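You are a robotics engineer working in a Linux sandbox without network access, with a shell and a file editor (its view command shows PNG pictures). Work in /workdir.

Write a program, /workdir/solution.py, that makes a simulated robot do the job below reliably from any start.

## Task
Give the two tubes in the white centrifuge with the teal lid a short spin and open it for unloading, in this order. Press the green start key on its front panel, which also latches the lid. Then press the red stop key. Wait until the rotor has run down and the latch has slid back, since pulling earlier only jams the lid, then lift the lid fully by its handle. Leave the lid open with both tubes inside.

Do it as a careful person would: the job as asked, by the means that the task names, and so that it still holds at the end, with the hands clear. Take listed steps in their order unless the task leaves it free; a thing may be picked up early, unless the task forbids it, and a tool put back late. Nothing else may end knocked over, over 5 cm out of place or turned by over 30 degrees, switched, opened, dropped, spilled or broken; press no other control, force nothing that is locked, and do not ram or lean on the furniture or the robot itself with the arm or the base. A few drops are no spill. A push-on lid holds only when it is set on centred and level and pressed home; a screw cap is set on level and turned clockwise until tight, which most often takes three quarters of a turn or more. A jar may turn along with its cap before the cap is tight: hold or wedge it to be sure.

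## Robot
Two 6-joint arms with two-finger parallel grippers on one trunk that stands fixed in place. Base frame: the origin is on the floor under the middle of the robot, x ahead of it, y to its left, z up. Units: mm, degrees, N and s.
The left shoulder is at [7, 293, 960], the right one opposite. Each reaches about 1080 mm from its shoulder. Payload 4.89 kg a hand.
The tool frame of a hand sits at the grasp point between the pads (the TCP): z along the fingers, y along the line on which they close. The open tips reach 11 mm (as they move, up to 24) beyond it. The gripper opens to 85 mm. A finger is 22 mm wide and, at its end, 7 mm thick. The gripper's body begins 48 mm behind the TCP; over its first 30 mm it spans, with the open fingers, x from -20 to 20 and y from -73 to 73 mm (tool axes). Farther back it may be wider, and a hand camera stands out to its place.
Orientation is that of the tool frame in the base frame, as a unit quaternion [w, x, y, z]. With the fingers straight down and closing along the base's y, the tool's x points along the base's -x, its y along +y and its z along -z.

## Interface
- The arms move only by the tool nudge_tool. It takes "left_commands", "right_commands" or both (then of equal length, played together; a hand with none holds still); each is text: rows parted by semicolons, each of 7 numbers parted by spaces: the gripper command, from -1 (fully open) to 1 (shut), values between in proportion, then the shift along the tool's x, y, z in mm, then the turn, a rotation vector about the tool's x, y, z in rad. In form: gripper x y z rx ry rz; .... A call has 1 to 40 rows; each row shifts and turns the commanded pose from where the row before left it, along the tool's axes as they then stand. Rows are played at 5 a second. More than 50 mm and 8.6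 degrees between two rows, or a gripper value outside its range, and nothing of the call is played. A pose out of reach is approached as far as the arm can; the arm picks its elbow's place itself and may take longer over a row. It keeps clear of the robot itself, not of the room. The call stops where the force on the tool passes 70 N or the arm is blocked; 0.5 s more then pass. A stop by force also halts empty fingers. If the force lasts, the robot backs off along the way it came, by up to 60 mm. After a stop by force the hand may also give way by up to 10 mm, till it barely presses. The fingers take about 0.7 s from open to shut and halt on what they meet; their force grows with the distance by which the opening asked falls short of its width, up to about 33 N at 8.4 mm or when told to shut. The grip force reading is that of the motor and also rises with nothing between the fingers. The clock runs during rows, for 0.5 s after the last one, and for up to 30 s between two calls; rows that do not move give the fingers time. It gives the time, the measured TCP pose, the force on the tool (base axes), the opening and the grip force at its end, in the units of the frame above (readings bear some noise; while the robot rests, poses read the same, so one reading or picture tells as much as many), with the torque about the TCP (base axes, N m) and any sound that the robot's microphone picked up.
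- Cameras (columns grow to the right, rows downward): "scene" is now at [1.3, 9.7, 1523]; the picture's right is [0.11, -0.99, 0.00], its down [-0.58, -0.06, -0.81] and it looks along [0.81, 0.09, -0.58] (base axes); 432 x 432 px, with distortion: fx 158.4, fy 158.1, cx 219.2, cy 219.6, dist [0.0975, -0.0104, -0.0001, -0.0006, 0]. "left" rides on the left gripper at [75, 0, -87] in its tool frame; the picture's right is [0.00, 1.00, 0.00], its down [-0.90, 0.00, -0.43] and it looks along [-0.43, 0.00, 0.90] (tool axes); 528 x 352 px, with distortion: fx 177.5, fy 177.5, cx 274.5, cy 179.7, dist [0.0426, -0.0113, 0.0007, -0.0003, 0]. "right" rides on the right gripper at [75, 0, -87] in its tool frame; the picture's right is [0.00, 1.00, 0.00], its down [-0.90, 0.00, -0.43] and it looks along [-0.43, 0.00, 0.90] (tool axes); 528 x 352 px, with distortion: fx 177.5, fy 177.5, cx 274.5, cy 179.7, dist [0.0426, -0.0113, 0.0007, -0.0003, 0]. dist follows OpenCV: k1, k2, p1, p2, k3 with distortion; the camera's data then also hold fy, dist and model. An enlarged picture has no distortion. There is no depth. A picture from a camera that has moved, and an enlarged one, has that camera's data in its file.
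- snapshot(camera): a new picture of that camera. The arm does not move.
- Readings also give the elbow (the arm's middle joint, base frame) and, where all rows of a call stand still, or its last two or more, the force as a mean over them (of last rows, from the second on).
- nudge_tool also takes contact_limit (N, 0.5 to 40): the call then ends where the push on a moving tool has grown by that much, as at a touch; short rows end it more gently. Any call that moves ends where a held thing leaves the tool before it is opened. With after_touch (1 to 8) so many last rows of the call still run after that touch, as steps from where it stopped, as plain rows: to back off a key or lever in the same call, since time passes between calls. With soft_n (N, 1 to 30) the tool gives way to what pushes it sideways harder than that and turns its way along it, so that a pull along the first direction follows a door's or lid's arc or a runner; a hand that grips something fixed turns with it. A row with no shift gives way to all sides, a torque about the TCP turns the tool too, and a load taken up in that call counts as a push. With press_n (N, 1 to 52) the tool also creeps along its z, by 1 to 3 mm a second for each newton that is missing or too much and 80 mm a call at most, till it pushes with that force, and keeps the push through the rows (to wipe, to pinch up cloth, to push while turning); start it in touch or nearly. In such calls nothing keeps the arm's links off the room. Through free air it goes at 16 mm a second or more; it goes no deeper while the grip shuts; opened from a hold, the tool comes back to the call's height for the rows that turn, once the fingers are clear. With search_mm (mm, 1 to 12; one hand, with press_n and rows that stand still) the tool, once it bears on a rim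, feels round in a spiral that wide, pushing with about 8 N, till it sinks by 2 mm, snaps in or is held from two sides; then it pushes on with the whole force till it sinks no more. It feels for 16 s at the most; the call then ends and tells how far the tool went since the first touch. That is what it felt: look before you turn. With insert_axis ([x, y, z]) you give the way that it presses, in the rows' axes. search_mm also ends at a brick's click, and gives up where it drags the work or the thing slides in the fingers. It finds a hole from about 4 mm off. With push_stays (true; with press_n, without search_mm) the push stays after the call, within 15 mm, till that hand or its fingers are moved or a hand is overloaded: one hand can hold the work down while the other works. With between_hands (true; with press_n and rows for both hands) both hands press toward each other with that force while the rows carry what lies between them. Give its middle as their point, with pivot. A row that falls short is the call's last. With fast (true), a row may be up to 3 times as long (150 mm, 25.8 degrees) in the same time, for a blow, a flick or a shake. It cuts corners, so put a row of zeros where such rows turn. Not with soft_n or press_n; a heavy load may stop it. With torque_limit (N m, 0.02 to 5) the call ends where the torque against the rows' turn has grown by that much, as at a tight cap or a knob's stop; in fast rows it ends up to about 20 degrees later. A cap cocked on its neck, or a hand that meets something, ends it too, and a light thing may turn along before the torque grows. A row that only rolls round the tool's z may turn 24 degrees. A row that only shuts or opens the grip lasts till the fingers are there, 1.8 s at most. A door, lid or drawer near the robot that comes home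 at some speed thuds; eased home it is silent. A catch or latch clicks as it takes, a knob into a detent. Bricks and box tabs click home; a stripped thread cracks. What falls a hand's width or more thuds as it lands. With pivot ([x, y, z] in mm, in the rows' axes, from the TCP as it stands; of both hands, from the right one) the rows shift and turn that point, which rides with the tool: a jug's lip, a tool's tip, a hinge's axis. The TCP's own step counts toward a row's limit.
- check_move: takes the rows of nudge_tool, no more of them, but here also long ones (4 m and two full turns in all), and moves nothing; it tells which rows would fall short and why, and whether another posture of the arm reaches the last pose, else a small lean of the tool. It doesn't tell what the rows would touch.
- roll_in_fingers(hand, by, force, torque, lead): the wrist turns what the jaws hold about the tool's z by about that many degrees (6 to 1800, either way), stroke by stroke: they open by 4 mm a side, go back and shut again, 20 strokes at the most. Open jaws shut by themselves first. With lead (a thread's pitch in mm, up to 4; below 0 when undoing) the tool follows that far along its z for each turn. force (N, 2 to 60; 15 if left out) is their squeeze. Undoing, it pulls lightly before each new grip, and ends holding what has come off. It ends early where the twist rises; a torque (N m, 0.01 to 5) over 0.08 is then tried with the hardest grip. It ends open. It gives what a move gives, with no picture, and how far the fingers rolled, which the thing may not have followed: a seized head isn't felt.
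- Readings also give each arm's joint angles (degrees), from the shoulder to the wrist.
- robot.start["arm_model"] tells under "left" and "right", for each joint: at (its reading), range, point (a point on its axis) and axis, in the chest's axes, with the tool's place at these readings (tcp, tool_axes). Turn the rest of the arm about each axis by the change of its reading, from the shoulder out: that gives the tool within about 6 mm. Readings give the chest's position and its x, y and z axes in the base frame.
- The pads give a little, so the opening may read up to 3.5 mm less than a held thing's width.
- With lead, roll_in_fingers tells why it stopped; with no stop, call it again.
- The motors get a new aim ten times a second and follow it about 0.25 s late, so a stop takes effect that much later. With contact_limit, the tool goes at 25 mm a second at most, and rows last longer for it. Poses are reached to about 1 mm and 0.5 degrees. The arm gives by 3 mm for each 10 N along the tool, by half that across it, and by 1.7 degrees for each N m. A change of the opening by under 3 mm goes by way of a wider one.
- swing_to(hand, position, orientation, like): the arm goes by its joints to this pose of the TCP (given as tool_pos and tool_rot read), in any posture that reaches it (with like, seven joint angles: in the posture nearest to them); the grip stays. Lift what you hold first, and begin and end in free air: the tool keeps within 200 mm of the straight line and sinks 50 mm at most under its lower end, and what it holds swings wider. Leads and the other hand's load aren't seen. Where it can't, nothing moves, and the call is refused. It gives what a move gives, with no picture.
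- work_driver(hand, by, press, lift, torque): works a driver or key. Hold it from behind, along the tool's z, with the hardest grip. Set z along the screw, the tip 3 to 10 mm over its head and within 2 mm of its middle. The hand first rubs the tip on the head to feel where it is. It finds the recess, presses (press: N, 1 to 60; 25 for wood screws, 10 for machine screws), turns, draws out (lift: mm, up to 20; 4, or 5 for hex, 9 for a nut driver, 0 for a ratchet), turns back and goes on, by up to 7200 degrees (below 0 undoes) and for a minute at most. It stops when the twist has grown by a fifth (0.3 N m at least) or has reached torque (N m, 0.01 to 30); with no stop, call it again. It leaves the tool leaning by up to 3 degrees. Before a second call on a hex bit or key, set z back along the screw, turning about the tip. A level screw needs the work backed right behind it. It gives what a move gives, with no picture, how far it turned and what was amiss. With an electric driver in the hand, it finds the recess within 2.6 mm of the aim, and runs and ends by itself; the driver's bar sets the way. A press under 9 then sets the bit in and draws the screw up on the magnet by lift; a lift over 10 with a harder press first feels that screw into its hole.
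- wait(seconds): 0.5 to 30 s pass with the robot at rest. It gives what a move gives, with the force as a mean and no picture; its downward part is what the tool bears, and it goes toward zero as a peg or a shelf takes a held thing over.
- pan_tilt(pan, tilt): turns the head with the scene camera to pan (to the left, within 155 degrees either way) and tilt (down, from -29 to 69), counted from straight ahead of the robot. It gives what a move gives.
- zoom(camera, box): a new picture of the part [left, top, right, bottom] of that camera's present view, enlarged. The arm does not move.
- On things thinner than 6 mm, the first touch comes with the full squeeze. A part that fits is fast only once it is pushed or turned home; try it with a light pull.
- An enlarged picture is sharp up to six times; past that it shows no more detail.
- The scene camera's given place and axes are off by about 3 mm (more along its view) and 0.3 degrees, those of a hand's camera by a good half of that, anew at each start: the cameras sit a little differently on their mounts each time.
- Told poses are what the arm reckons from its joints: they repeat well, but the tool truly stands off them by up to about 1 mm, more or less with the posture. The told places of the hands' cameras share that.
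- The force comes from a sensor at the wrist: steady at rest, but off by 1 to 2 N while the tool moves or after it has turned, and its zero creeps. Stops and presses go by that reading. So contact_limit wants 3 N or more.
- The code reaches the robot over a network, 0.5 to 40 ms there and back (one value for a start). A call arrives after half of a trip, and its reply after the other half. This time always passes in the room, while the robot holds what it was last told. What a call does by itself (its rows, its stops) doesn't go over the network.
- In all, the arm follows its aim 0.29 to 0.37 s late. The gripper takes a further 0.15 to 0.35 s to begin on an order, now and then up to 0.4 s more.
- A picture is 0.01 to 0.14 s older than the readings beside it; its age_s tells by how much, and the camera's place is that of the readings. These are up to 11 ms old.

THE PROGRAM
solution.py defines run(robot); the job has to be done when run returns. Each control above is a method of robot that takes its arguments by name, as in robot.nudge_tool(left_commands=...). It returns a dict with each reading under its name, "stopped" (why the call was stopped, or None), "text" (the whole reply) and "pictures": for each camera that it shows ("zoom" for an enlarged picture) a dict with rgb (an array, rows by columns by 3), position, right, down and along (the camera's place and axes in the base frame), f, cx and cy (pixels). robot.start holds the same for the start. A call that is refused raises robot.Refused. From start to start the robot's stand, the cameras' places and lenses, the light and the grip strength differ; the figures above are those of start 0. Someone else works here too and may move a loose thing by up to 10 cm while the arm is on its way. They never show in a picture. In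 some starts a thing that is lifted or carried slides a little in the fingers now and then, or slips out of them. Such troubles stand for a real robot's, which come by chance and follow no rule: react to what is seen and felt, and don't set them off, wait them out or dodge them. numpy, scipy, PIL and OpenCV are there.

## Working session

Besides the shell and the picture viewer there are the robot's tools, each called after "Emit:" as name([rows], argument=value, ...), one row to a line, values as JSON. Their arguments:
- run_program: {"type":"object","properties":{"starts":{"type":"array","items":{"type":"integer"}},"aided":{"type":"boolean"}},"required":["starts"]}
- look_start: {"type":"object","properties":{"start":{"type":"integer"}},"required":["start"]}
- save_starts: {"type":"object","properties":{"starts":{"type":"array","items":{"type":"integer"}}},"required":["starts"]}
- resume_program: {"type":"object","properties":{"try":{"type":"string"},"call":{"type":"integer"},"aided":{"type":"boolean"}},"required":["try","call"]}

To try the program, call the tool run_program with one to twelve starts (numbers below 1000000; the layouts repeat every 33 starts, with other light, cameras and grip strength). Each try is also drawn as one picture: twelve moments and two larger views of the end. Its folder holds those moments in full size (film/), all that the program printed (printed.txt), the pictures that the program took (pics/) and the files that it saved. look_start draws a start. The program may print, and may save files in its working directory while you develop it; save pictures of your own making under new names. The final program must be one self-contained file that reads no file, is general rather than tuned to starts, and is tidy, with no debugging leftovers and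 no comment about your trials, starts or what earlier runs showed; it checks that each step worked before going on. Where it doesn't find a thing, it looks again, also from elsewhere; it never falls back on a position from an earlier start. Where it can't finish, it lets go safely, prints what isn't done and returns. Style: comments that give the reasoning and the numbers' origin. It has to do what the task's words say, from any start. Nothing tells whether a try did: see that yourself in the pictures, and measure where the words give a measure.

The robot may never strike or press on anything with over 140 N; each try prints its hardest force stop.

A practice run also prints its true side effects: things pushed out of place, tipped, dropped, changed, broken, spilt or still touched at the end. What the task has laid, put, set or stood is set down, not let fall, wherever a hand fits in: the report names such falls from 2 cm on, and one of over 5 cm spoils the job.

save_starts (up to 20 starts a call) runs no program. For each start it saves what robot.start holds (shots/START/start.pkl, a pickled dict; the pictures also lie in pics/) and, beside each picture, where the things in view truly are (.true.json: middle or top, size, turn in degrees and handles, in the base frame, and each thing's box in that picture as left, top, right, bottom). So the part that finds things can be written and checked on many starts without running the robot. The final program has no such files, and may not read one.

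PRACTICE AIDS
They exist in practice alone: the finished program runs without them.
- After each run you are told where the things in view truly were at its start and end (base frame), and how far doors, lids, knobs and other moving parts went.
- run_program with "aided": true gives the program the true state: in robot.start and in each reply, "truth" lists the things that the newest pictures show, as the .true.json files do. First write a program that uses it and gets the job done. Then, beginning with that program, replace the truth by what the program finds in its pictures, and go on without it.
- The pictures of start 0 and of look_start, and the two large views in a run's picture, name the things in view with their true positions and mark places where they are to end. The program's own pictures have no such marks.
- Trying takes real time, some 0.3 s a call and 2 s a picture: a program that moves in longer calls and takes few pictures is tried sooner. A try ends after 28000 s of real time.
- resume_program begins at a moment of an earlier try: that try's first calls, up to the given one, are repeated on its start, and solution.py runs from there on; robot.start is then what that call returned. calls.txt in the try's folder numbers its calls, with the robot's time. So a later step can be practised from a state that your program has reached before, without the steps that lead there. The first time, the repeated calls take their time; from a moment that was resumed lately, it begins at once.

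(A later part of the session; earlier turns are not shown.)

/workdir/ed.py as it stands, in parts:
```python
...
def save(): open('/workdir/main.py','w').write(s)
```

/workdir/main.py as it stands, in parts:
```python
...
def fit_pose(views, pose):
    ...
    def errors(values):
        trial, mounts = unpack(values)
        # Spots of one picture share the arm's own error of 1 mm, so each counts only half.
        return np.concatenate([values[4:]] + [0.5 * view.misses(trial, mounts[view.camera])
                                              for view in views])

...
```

```bash
cd /workdir && sed -i 's/trial, mounts = unpack/moved, mounts = unpack/; s/view.misses(trial, /view.misses(moved, /' main.py && python3 -m py_compile main.py && cp main.py solution.py && python3 -c "print([s%33 for s in (1023,2016,3009,4002,5017,6013,7010,8029,9011,10019,11047,12043)])"
```

```text
[0, 3, 6, 9, 1, 7, 14, 10, 2, 20, 25, 31]
```

Emit:
run_program(starts=[1023,2016,3009,4002,5017,6013,7010,8029,9011,10019,11047,12043])

```text
start 1023: the program ran to its end; ended at 92 s after 69 calls; force stops 0; side effects: none; picture: runs/019_start1023/film.png
truly, at the start (base frame, mm): centrifuge start key middle [628.0, -13.0, 940.0], slid to -0.0 (shut 0.0, open 2.0); centrifuge stop key middle [628.0, -56.0, 940.0], slid to -0.0 (shut 0.0, open 2.0); centrifuge lid middle [779.0, 22.0, 1028.0], turned to -0.0 degrees (shut 0.0, open 95.0)
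truly, at the end (base frame, mm): centrifuge start key middle [628.0, -13.0, 940.0], slid to -0.0 (shut 0.0, open 2.0); centrifuge stop key middle [628.0, -56.0, 940.0], slid to -0.0 (shut 0.0, open 2.0); centrifuge lid middle [921.0, 22.0, 1151.0], turned to 95.0 degrees (shut 0.0, open 95.0)
truly, parts that move: centrifuge start key slides from 0 (shut) to 2 (open) mm: -0 at the start, -0 to -0 on the way, -0 at the end; centrifuge stop key slides from 0 (shut) to 2 (open) mm: -0 at the start, -0 to -0 on the way, -0 at the end; centrifuge lid turns from 0 (shut) to 95 (open) degrees: -0 at the start, -0 to 95 on the way, 95 at the end; heater key slides from 0 (shut) to 2 (open) mm: -0 at the start, -0 to -0 on the way, -0 at the end; centrifuge lock bolt slides from 0 (shut) to 18 (open) mm: 18 at the start, 18 to 18 on the way, 18 at the end; centrifuge rotor turns from 0 (shut) to 360 (open) degrees: 3078 at the start, 3078 to 3078 on the way, 3078 at the end
Done: the tubes are spun and the lid is open.

start 2016: the program ran to its end; ended at 93 s after 68 calls; force stops 0; side effects: none; picture: runs/019_start2016/film.png
truly, at the start (base frame, mm): centrifuge start key middle [628.0, -13.0, 940.0], slid to -0.0 (shut 0.0, open 2.0); centrifuge stop key middle [628.0, -56.0, 940.0], slid to -0.0 (shut 0.0, open 2.0); centrifuge lid middle [779.0, 22.0, 1028.0], turned to -0.0 degrees (shut 0.0, open 95.0)
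truly, at the end (base frame, mm): centrifuge start key middle [628.0, -13.0, 940.0], slid to -0.0 (shut 0.0, open 2.0); centrifuge stop key middle [628.0, -56.0, 940.0], slid to -0.0 (shut 0.0, open 2.0); centrifuge lid middle [921.0, 22.0, 1151.0], turned to 95.0 degrees (shut 0.0, open 95.0)
truly, parts that move: centrifuge start key slides from 0 (shut) to 2 (open) mm: -0 at the start, -0 to -0 on the way, -0 at the end; centrifuge stop key slides from 0 (shut) to 2 (open) mm: -0 at the start, -0 to -0 on the way, -0 at the end; centrifuge lid turns from 0 (shut) to 95 (open) degrees: -0 at the start, -0 to 95 on the way, 95 at the end; heater key slides from 0 (shut) to 2 (open) mm: -0 at the start, -0 to -0 on the way, -0 at the end; centrifuge lock bolt slides from 0 (shut) to 18 (open) mm: 18 at the start, 18 to 18 on the way, 18 at the end; centrifuge rotor turns from 0 (shut) to 360 (open) degrees: 3132 at the start, 3132 to 3132 on the way, 3132 at the end
Done: the tubes are spun and the lid is open.

start 3009: the program ran to its end; ended at 90 s after 68 calls; force stops 0; side effects: none; picture: runs/019_start3009/film.png
truly, at the start (base frame, mm): centrifuge start key middle [628.0, -13.0, 940.0], slid to -0.0 (shut 0.0, open 2.0); centrifuge stop key middle [628.0, -56.0, 940.0], slid to -0.0 (shut 0.0, open 2.0); centrifuge lid middle [779.0, 22.0, 1028.0], turned to -0.0 degrees (shut 0.0, open 95.0)
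truly, at the end (base frame, mm): centrifuge start key middle [628.0, -13.0, 940.0], slid to -0.0 (shut 0.0, open 2.0); centrifuge stop key middle [628.0, -56.0, 940.0], slid to -0.0 (shut 0.0, open 2.0); centrifuge lid middle [921.0, 22.0, 1151.0], turned to 95.0 degrees (shut 0.0, open 95.0)
truly, parts that move: centrifuge start key slides from 0 (shut) to 2 (open) mm: -0 at the start, -0 to -0 on the way, -0 at the end; centrifuge stop key slides from 0 (shut) to 2 (open) mm: -0 at the start, -0 to -0 on the way, -0 at the end; centrifuge lid turns from 0 (shut) to 95 (open) degrees: -0 at the start, -0 to 95 on the way, 95 at the end; heater key slides from 0 (shut) to 2 (open) mm: -0 at the start, -0 to -0 on the way, -0 at the end; centrifuge lock bolt slides from 0 (shut) to 18 (open) mm: 18 at the start, 18 to 18 on the way, 18 at the end; centrifuge rotor turns from 0 (shut) to 360 (open) degrees: 3096 at the start, 3096 to 3096 on the way, 3096 at the end
Done: the tubes are spun and the lid is open.

start 4002: the program ran to its end; ended at 91 s after 68 calls; force stops 0; side effects: none; picture: runs/019_start4002/film.png
truly, at the start (base frame, mm): centrifuge start key middle [628.0, -13.0, 940.0], slid to -0.0 (shut 0.0, open 2.0); centrifuge stop key middle [628.0, -56.0, 940.0], slid to -0.0 (shut 0.0, open 2.0); centrifuge lid middle [779.0, 22.0, 1028.0], turned to -0.0 degrees (shut 0.0, open 95.0)
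truly, at the end (base frame, mm): centrifuge start key middle [628.0, -13.0, 940.0], slid to -0.0 (shut 0.0, open 2.0); centrifuge stop key middle [628.0, -56.0, 940.0], slid to -0.0 (shut 0.0, open 2.0); centrifuge lid middle [921.0, 22.0, 1151.0], turned to 95.0 degrees (shut 0.0, open 95.0)
truly, parts that move: centrifuge start key slides from 0 (shut) to 2 (open) mm: -0 at the start, -0 to -0 on the way, -0 at the end; centrifuge stop key slides from 0 (shut) to 2 (open) mm: -0 at the start, -0 to -0 on the way, -0 at the end; centrifuge lid turns from 0 (shut) to 95 (open) degrees: -0 at the start, -0 to 95 on the way, 95 at the end; heater key slides from 0 (shut) to 2 (open) mm: -0 at the start, -0 to -0 on the way, -0 at the end; centrifuge lock bolt slides from 0 (shut) to 18 (open) mm: 18 at the start, 18 to 18 on the way, 18 at the end; centrifuge rotor turns from 0 (shut) to 360 (open) degrees: 2898 at the start, 2898 to 2898 on the way, 2898 at the end
Done: the tubes are spun and the lid is open.

start 5017: the program ran to its end; ended at 91 s after 59 calls; force stops 0; side effects: none; picture: runs/019_start5017/film.png
truly, at the start (base frame, mm): centrifuge start key middle [578.0, 87.0, 940.0], slid to -0.0 (shut 0.0, open 2.0); centrifuge stop key middle [578.0, 44.0, 940.0], slid to -0.0 (shut 0.0, open 2.0); centrifuge lid middle [729.0, 122.0, 1028.0], turned to -0.0 degrees (shut 0.0, open 95.0)
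truly, at the end (base frame, mm): centrifuge start key middle [578.0, 87.0, 940.0], slid to -0.0 (shut 0.0, open 2.0); centrifuge stop key middle [578.0, 44.0, 940.0], slid to -0.0 (shut 0.0, open 2.0); centrifuge lid middle [871.0, 122.0, 1151.0], turned to 95.0 degrees (shut 0.0, open 95.0)
truly, parts that move: centrifuge start key slides from 0 (shut) to 2 (open) mm: -0 at the start, -0 to -0 on the way, -0 at the end; centrifuge stop key slides from 0 (shut) to 2 (open) mm: -0 at the start, -0 to -0 on the way, -0 at the end; centrifuge lid turns from 0 (shut) to 95 (open) degrees: -0 at the start, -0 to 95 on the way, 95 at the end; heater key slides from 0 (shut) to 2 (open) mm: -0 at the start, -0 to -0 on the way, -0 at the end; centrifuge lock bolt slides from 0 (shut) to 18 (open) mm: 18 at the start, 18 to 18 on the way, 18 at the end; centrifuge rotor turns from 0 (shut) to 360 (open) degrees: 3024 at the start, 3024 to 3024 on the way, 3024 at the end
Done: the tubes are spun and the lid is open.

start 6013: the program ran to its end; ended at 90 s after 60 calls; force stops 0; side effects: none; picture: runs/019_start6013/film.png
truly, at the start (base frame, mm): centrifuge start key middle [578.0, 87.0, 940.0], slid to -0.0 (shut 0.0, open 2.0); centrifuge stop key middle [578.0, 44.0, 940.0], slid to -0.0 (shut 0.0, open 2.0); centrifuge lid middle [729.0, 122.0, 1028.0], turned to -0.0 degrees (shut 0.0, open 95.0)
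truly, at the end (base frame, mm): centrifuge start key middle [578.0, 87.0, 940.0], slid to -0.0 (shut 0.0, open 2.0); centrifuge stop key middle [578.0, 44.0, 940.0], slid to -0.0 (shut 0.0, open 2.0); centrifuge lid middle [871.0, 122.0, 1151.0], turned to 95.0 degrees (shut 0.0, open 95.0)
truly, parts that move: centrifuge start key slides from 0 (shut) to 2 (open) mm: -0 at the start, -0 to -0 on the way, -0 at the end; centrifuge stop key slides from 0 (shut) to 2 (open) mm: -0 at the start, -0 to -0 on the way, -0 at the end; centrifuge lid turns from 0 (shut) to 95 (open) degrees: -0 at the start, -0 to 95 on the way, 95 at the end; heater key slides from 0 (shut) to 2 (open) mm: -0 at the start, -0 to -0 on the way, -0 at the end; centrifuge lock bolt slides from 0 (shut) to 18 (open) mm: 18 at the start, 18 to 18 on the way, 18 at the end; centrifuge rotor turns from 0 (shut) to 360 (open) degrees: 2736 at the start, 2736 to 2736 on the way, 2736 at the end
Done: the tubes are spun and the lid is open.

start 7010: the program ran to its end; ended at 89 s after 60 calls; force stops 0; side effects: none; picture: runs/019_start7010/film.png
truly, at the start (base frame, mm): centrifuge start key middle [578.0, 87.0, 940.0], slid to -0.0 (shut 0.0, open 2.0); centrifuge stop key middle [578.0, 44.0, 940.0], slid to -0.0 (shut 0.0, open 2.0); centrifuge lid middle [729.0, 122.0, 1028.0], turned to -0.0 degrees (shut 0.0, open 95.0)
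truly, at the end (base frame, mm): centrifuge start key middle [578.0, 87.0, 940.0], slid to -0.0 (shut 0.0, open 2.0); centrifuge stop key middle [578.0, 44.0, 940.0], slid to -0.0 (shut 0.0, open 2.0); centrifuge lid middle [871.0, 122.0, 1151.0], turned to 95.0 degrees (shut 0.0, open 95.0)
truly, parts that move: centrifuge start key slides from 0 (shut) to 2 (open) mm: -0 at the start, -0 to -0 on the way, -0 at the end; centrifuge stop key slides from 0 (shut) to 2 (open) mm: -0 at the start, -0 to -0 on the way, -0 at the end; centrifuge lid turns from 0 (shut) to 95 (open) degrees: -0 at the start, -0 to 95 on the way, 95 at the end; heater key slides from 0 (shut) to 2 (open) mm: -0 at the start, -0 to -0 on the way, -0 at the end; centrifuge lock bolt slides from 0 (shut) to 18 (open) mm: 18 at the start, 18 to 18 on the way, 18 at the end; centrifuge rotor turns from 0 (shut) to 360 (open) degrees: 2754 at the start, 2754 to 2754 on the way, 2754 at the end
Done: the tubes are spun and the lid is open.

start 8029: the program ran to its end; ended at 91 s after 59 calls; force stops 0; side effects: none; picture: runs/019_start8029/film.png
truly, at the start (base frame, mm): centrifuge start key middle [578.0, 87.0, 940.0], slid to -0.0 (shut 0.0, open 2.0); centrifuge stop key middle [578.0, 44.0, 940.0], slid to -0.0 (shut 0.0, open 2.0); centrifuge lid middle [729.0, 122.0, 1028.0], turned to -0.0 degrees (shut 0.0, open 95.0)
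truly, at the end (base frame, mm): centrifuge start key middle [578.0, 87.0, 940.0], slid to -0.0 (shut 0.0, open 2.0); centrifuge stop key middle [578.0, 44.0, 940.0], slid to -0.0 (shut 0.0, open 2.0); centrifuge lid middle [871.0, 122.0, 1151.0], turned to 95.0 degrees (shut 0.0, open 95.0)
truly, parts that move: centrifuge start key slides from 0 (shut) to 2 (open) mm: -0 at the start, -0 to -0 on the way, -0 at the end; centrifuge stop key slides from 0 (shut) to 2 (open) mm: -0 at the start, -0 to -0 on the way, -0 at the end; centrifuge lid turns from 0 (shut) to 95 (open) degrees: -0 at the start, -0 to 95 on the way, 95 at the end; heater key slides from 0 (shut) to 2 (open) mm: -0 at the start, -0 to -0 on the way, -0 at the end; centrifuge lock bolt slides from 0 (shut) to 18 (open) mm: 18 at the start, 18 to 18 on the way, 18 at the end; centrifuge rotor turns from 0 (shut) to 360 (open) degrees: 2952 at the start, 2952 to 2952 on the way, 2952 at the end
Done: the tubes are spun and the lid is open.

start 9011: the program ran to its end; ended at 89 s after 61 calls; force stops 0; side effects: none; picture: runs/019_start9011/film.png
truly, at the start (base frame, mm): centrifuge start key middle [578.0, 37.0, 940.0], slid to -0.0 (shut 0.0, open 2.0); centrifuge stop key middle [578.0, -6.0, 940.0], slid to -0.0 (shut 0.0, open 2.0); centrifuge lid middle [729.0, 72.0, 1028.0], turned to -0.0 degrees (shut 0.0, open 95.0)
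truly, at the end (base frame, mm): centrifuge start key middle [578.0, 37.0, 940.0], slid to -0.0 (shut 0.0, open 2.0); centrifuge stop key middle [578.0, -6.0, 940.0], slid to -0.0 (shut 0.0, open 2.0); centrifuge lid middle [871.0, 72.0, 1151.0], turned to 95.0 degrees (shut 0.0, open 95.0)
truly, parts that move: centrifuge start key slides from 0 (shut) to 2 (open) mm: -0 at the start, -0 to -0 on the way, -0 at the end; centrifuge stop key slides from 0 (shut) to 2 (open) mm: -0 at the start, -0 to -0 on the way, -0 at the end; centrifuge lid turns from 0 (shut) to 95 (open) degrees: -0 at the start, -0 to 95 on the way, 95 at the end; heater key slides from 0 (shut) to 2 (open) mm: -0 at the start, -0 to -0 on the way, -0 at the end; centrifuge lock bolt slides from 0 (shut) to 18 (open) mm: 18 at the start, 18 to 18 on the way, 18 at the end; centrifuge rotor turns from 0 (shut) to 360 (open) degrees: 2934 at the start, 2934 to 2934 on the way, 2934 at the end
Done: the tubes are spun and the lid is open.

start 10019: the program ran to its end; ended at 91 s after 61 calls; force stops 0; side effects: none; picture: runs/019_start10019/film.png
truly, at the start (base frame, mm): centrifuge start key middle [578.0, 37.0, 940.0], slid to -0.0 (shut 0.0, open 2.0); centrifuge stop key middle [578.0, -6.0, 940.0], slid to -0.0 (shut 0.0, open 2.0); centrifuge lid middle [729.0, 72.0, 1028.0], turned to -0.0 degrees (shut 0.0, open 95.0)
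truly, at the end (base frame, mm): centrifuge start key middle [578.0, 37.0, 940.0], slid to -0.0 (shut 0.0, open 2.0); centrifuge stop key middle [578.0, -6.0, 940.0], slid to -0.0 (shut 0.0, open 2.0); centrifuge lid middle [871.0, 72.0, 1151.0], turned to 95.0 degrees (shut 0.0, open 95.0)
truly, parts that move: centrifuge start key slides from 0 (shut) to 2 (open) mm: -0 at the start, -0 to -0 on the way, -0 at the end; centrifuge stop key slides from 0 (shut) to 2 (open) mm: -0 at the start, -0 to -0 on the way, -0 at the end; centrifuge lid turns from 0 (shut) to 95 (open) degrees: -0 at the start, -0 to 95 on the way, 95 at the end; heater key slides from 0 (shut) to 2 (open) mm: -0 at the start, -0 to -0 on the way, -0 at the end; centrifuge lock bolt slides from 0 (shut) to 18 (open) mm: 18 at the start, 18 to 18 on the way, 18 at the end; centrifuge rotor turns from 0 (shut) to 360 (open) degrees: 2772 at the start, 2772 to 2772 on the way, 2772 at the end
Done: the tubes are spun and the lid is open.

start 11047: the program ran to its end; ended at 92 s after 61 calls; force stops 0; side effects: none; picture: runs/019_start11047/film.png
truly, at the start (base frame, mm): centrifuge start key middle [578.0, 37.0, 940.0], slid to -0.0 (shut 0.0, open 2.0); centrifuge stop key middle [578.0, -6.0, 940.0], slid to -0.0 (shut 0.0, open 2.0); centrifuge lid middle [729.0, 72.0, 1028.0], turned to -0.0 degrees (shut 0.0, open 95.0)
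truly, at the end (base frame, mm): centrifuge start key middle [578.0, 37.0, 940.0], slid to -0.0 (shut 0.0, open 2.0); centrifuge stop key middle [578.0, -6.0, 940.0], slid to -0.0 (shut 0.0, open 2.0); centrifuge lid middle [871.0, 72.0, 1151.0], turned to 95.0 degrees (shut 0.0, open 95.0)
truly, parts that move: centrifuge start key slides from 0 (shut) to 2 (open) mm: -0 at the start, -0 to -0 on the way, -0 at the end; centrifuge stop key slides from 0 (shut) to 2 (open) mm: -0 at the start, -0 to -0 on the way, -0 at the end; centrifuge lid turns from 0 (shut) to 95 (open) degrees: -0 at the start, -0 to 95 on the way, 95 at the end; heater key slides from 0 (shut) to 2 (open) mm: -0 at the start, -0 to -0 on the way, -0 at the end; centrifuge lock bolt slides from 0 (shut) to 18 (open) mm: 18 at the start, 18 to 18 on the way, 18 at the end; centrifuge rotor turns from 0 (shut) to 360 (open) degrees: 2880 at the start, 2880 to 2880 on the way, 2880 at the end
Done: the tubes are spun and the lid is open.

start 12043: the program ran to its end; ended at 91 s after 61 calls; force stops 0; side effects: none; picture: runs/019_start12043/film.png
truly, at the start (base frame, mm): centrifuge start key middle [578.0, 37.0, 940.0], slid to -0.0 (shut 0.0, open 2.0); centrifuge stop key middle [578.0, -6.0, 940.0], slid to -0.0 (shut 0.0, open 2.0); centrifuge lid middle [729.0, 72.0, 1028.0], turned to -0.0 degrees (shut 0.0, open 95.0)
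truly, at the end (base frame, mm): centrifuge start key middle [578.0, 37.0, 940.0], slid to -0.0 (shut 0.0, open 2.0); centrifuge stop key middle [578.0, -6.0, 940.0], slid to -0.0 (shut 0.0, open 2.0); centrifuge lid middle [871.0, 72.0, 1151.0], turned to 95.0 degrees (shut 0.0, open 95.0)
truly, parts that move: centrifuge start key slides from 0 (shut) to 2 (open) mm: -0 at the start, -0 to -0 on the way, -0 at the end; centrifuge stop key slides from 0 (shut) to 2 (open) mm: -0 at the start, -0 to -0 on the way, -0 at the end; centrifuge lid turns from 0 (shut) to 95 (open) degrees: -0 at the start, -0 to 95 on the way, 95 at the end; heater key slides from 0 (shut) to 2 (open) mm: -0 at the start, -0 to -0 on the way, -0 at the end; centrifuge lock bolt slides from 0 (shut) to 18 (open) mm: 18 at the start, 18 to 18 on the way, 18 at the end; centrifuge rotor turns from 0 (shut) to 360 (open) degrees: 2880 at the start, 2880 to 2880 on the way, 2880 at the end
Done: the tubes are spun and the lid is open.
```

```bash
cd /workdir && ls runs/019_start1023 runs/019_start1023/pics | head -80; cut -c1-150 runs/019_start1023/calls.txt | head -80
```

```text
runs/019_start1023:
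calls.txt
film
film.png
pics
printed.txt
solution.py

runs/019_start1023/pics:
000_left.json
000_left.png
000_right.json
000_right.png
000_scene.json
000_scene.png
001_scene.json
001_scene.png
002_zoom.json
002_zoom.png
006_zoom.json
006_zoom.png
007_zoom.json
007_zoom.png
010_zoom.json
010_zoom.png
011_zoom.json
011_zoom.png
018_zoom.json
018_zoom.png
019_zoom.json
019_zoom.png
020_zoom.json
020_zoom.png
026_zoom.json
026_zoom.png
029_zoom.json
029_zoom.png
044_zoom.json
044_zoom.png
063_left.json
063_left.png
079_left.json
079_left.png
082_left.json
082_left.png
1 0.1 s snapshot
2 0.1 s zoom
3 4.6 s nudge_tool
4 5.7 s wait
5 5.7 s zoom
6 5.9 s zoom
7 9.2 s nudge_tool
8 10.2 s wait
9 10.2 s zoom
10 10.3 s zoom
11 11.5 s nudge_tool
12 15.7 s nudge_tool
13 17.0 s nudge_tool
14 18.0 s wait
15 18.0 s zoom
16 18.1 s zoom
17 18.2 s zoom
18 19.8 s nudge_tool
19 24.1 s nudge_tool
20 25.6 s nudge_tool
21 26.6 s wait
22 26.6 s zoom
23 29.2 s wait
24 29.2 s zoom
25 34.5 s nudge_tool
26 34.5 s check_move
27 34.5 s check_move
28 34.6 s check_move
29 34.6 s check_move
30 34.6 s check_move
31 34.7 s check_move
32 34.7 s check_move
33 34.7 s check_move
34 34.8 s check_move
35 34.8 s check_move
36 38.1 s nudge_tool
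37 39.1 s wait
38 39.2 s zoom
39 40.9 s nudge_tool
40 42.8 s nudge_tool
41 44.7 s nudge_tool
42 47.8 s nudge_tool
43 50.5 s nudge_tool
44 53.1 s nudge_tool
45 55.8 s nudge_tool
46 58.5 s nudge_tool
47 60.8 s nudge_tool
48 62.3 s nudge_tool
49 64.0 s nudge_tool
50 66.2 s nudge_tool
51 67.3 s wait
52 67.3 s snapshot
53 67.4 s check_move
54 67.4 s check_move
55 67.5 s check_move
56 67.5 s check_move
57 67.5 s check_move
58 67.6 s check_move
59 69.9 s nudge_tool
60 78.0 s nudge_tool
61 81.5 s nudge_tool
62 83.6 s nudge_tool
63 85.5 s nudge_tool
64 86.5 s wait
65 86.5 s snapshot
66 87.5 s nudge_tool
67 88.6 s wait
68 88.6 s snapshot
69 92.0 s nudge_tool
```

View /workdir/runs/019_start1023/film.png

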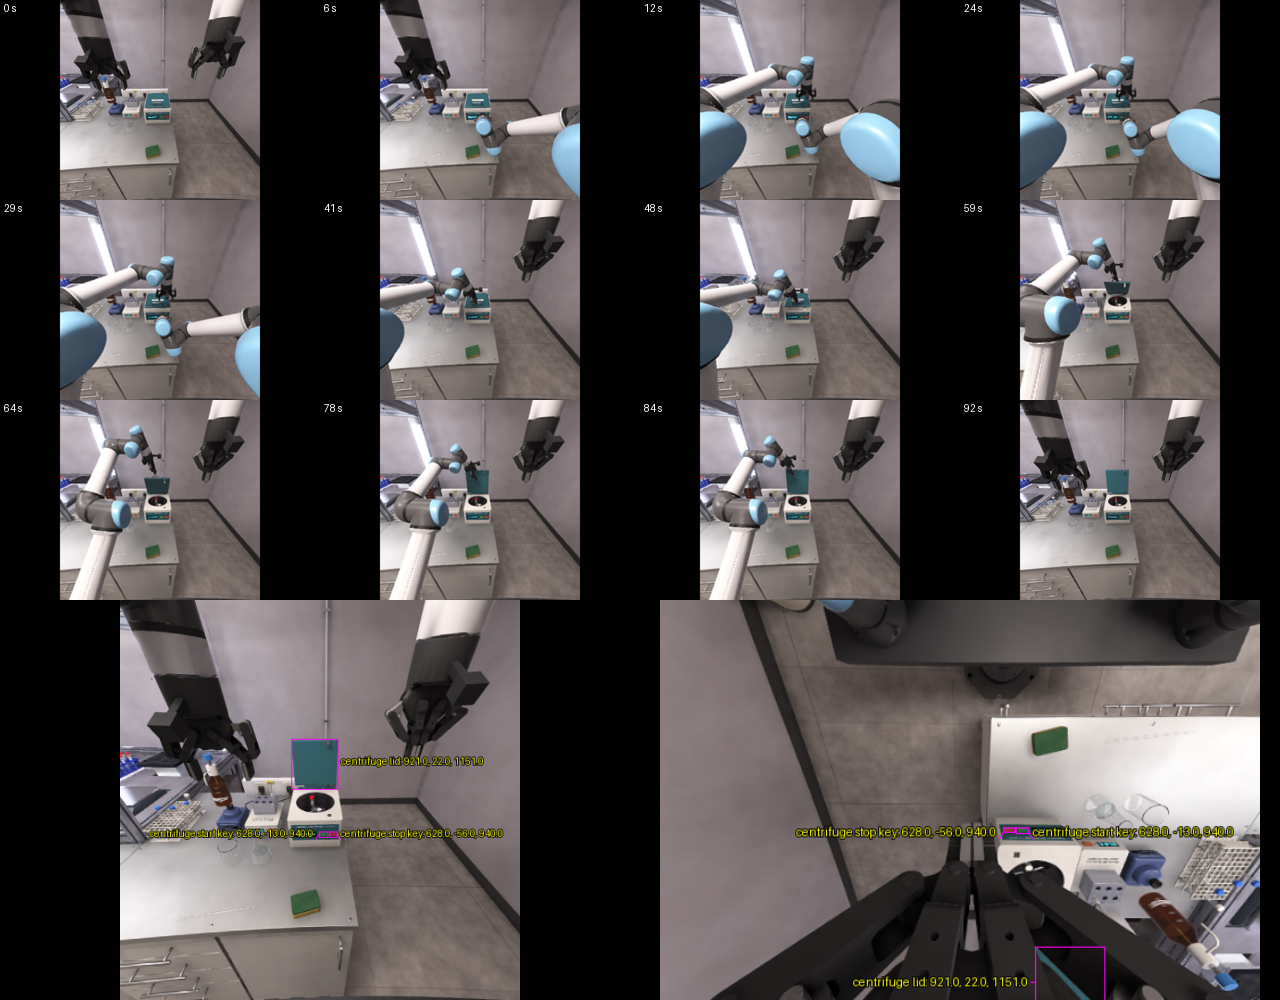

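```bash
cd /workdir && cat > seq.py <<'E'
import sys,glob,re
from PIL import Image,ImageDraw
ds=sorted(glob.glob(f'runs/{sys.argv[1]}_start*'),key=lambda d:int(d.split('start')[1]))
W,H=210,140
for part in range(0,len(ds),6):
    sh=Image.new('RGB',(7*W,6*H))
    for r,d in enumerate(ds[part:part+6]):
        z=sorted(glob.glob(d+'/pics/*_zoom.png')); l=sorted(glob.glob(d+'/pics/*_left.png'))
        print(d,len(z),len(l))
        fs=[z[2],z[3],z[5],z[6],z[-3],z[-2],l[-1]]
        for c,f in enumerate(fs):
            im=Image.open(f).convert('RGB'); w,h=im.size
            if c in(1,3,5): im=im.crop((w*.3,h*.3,w*.7,h*.7))
            if c==6: im=im.crop((w*.28,h*.1,w*.78,h*.6))
            sh.paste(im.resize((W,H),Image.LANCZOS),(c*W,r*H))
        ImageDraw.Draw(sh).text((2,r*H+2),d.split('_')[1],fill='yellow')
    sh.save(f'pics/seq_{sys.argv[1]}_{part}.png')
E
python3 seq.py 019
```

```text
runs/019_start1023 11 4
runs/019_start2016 11 4
runs/019_start3009 11 4
runs/019_start4002 11 4
runs/019_start5017 11 4
runs/019_start6013 11 4
runs/019_start7010 11 4
runs/019_start8029 11 4
runs/019_start9011 11 4
runs/019_start10019 11 4
runs/019_start11047 11 4
runs/019_start12043 11 4
```

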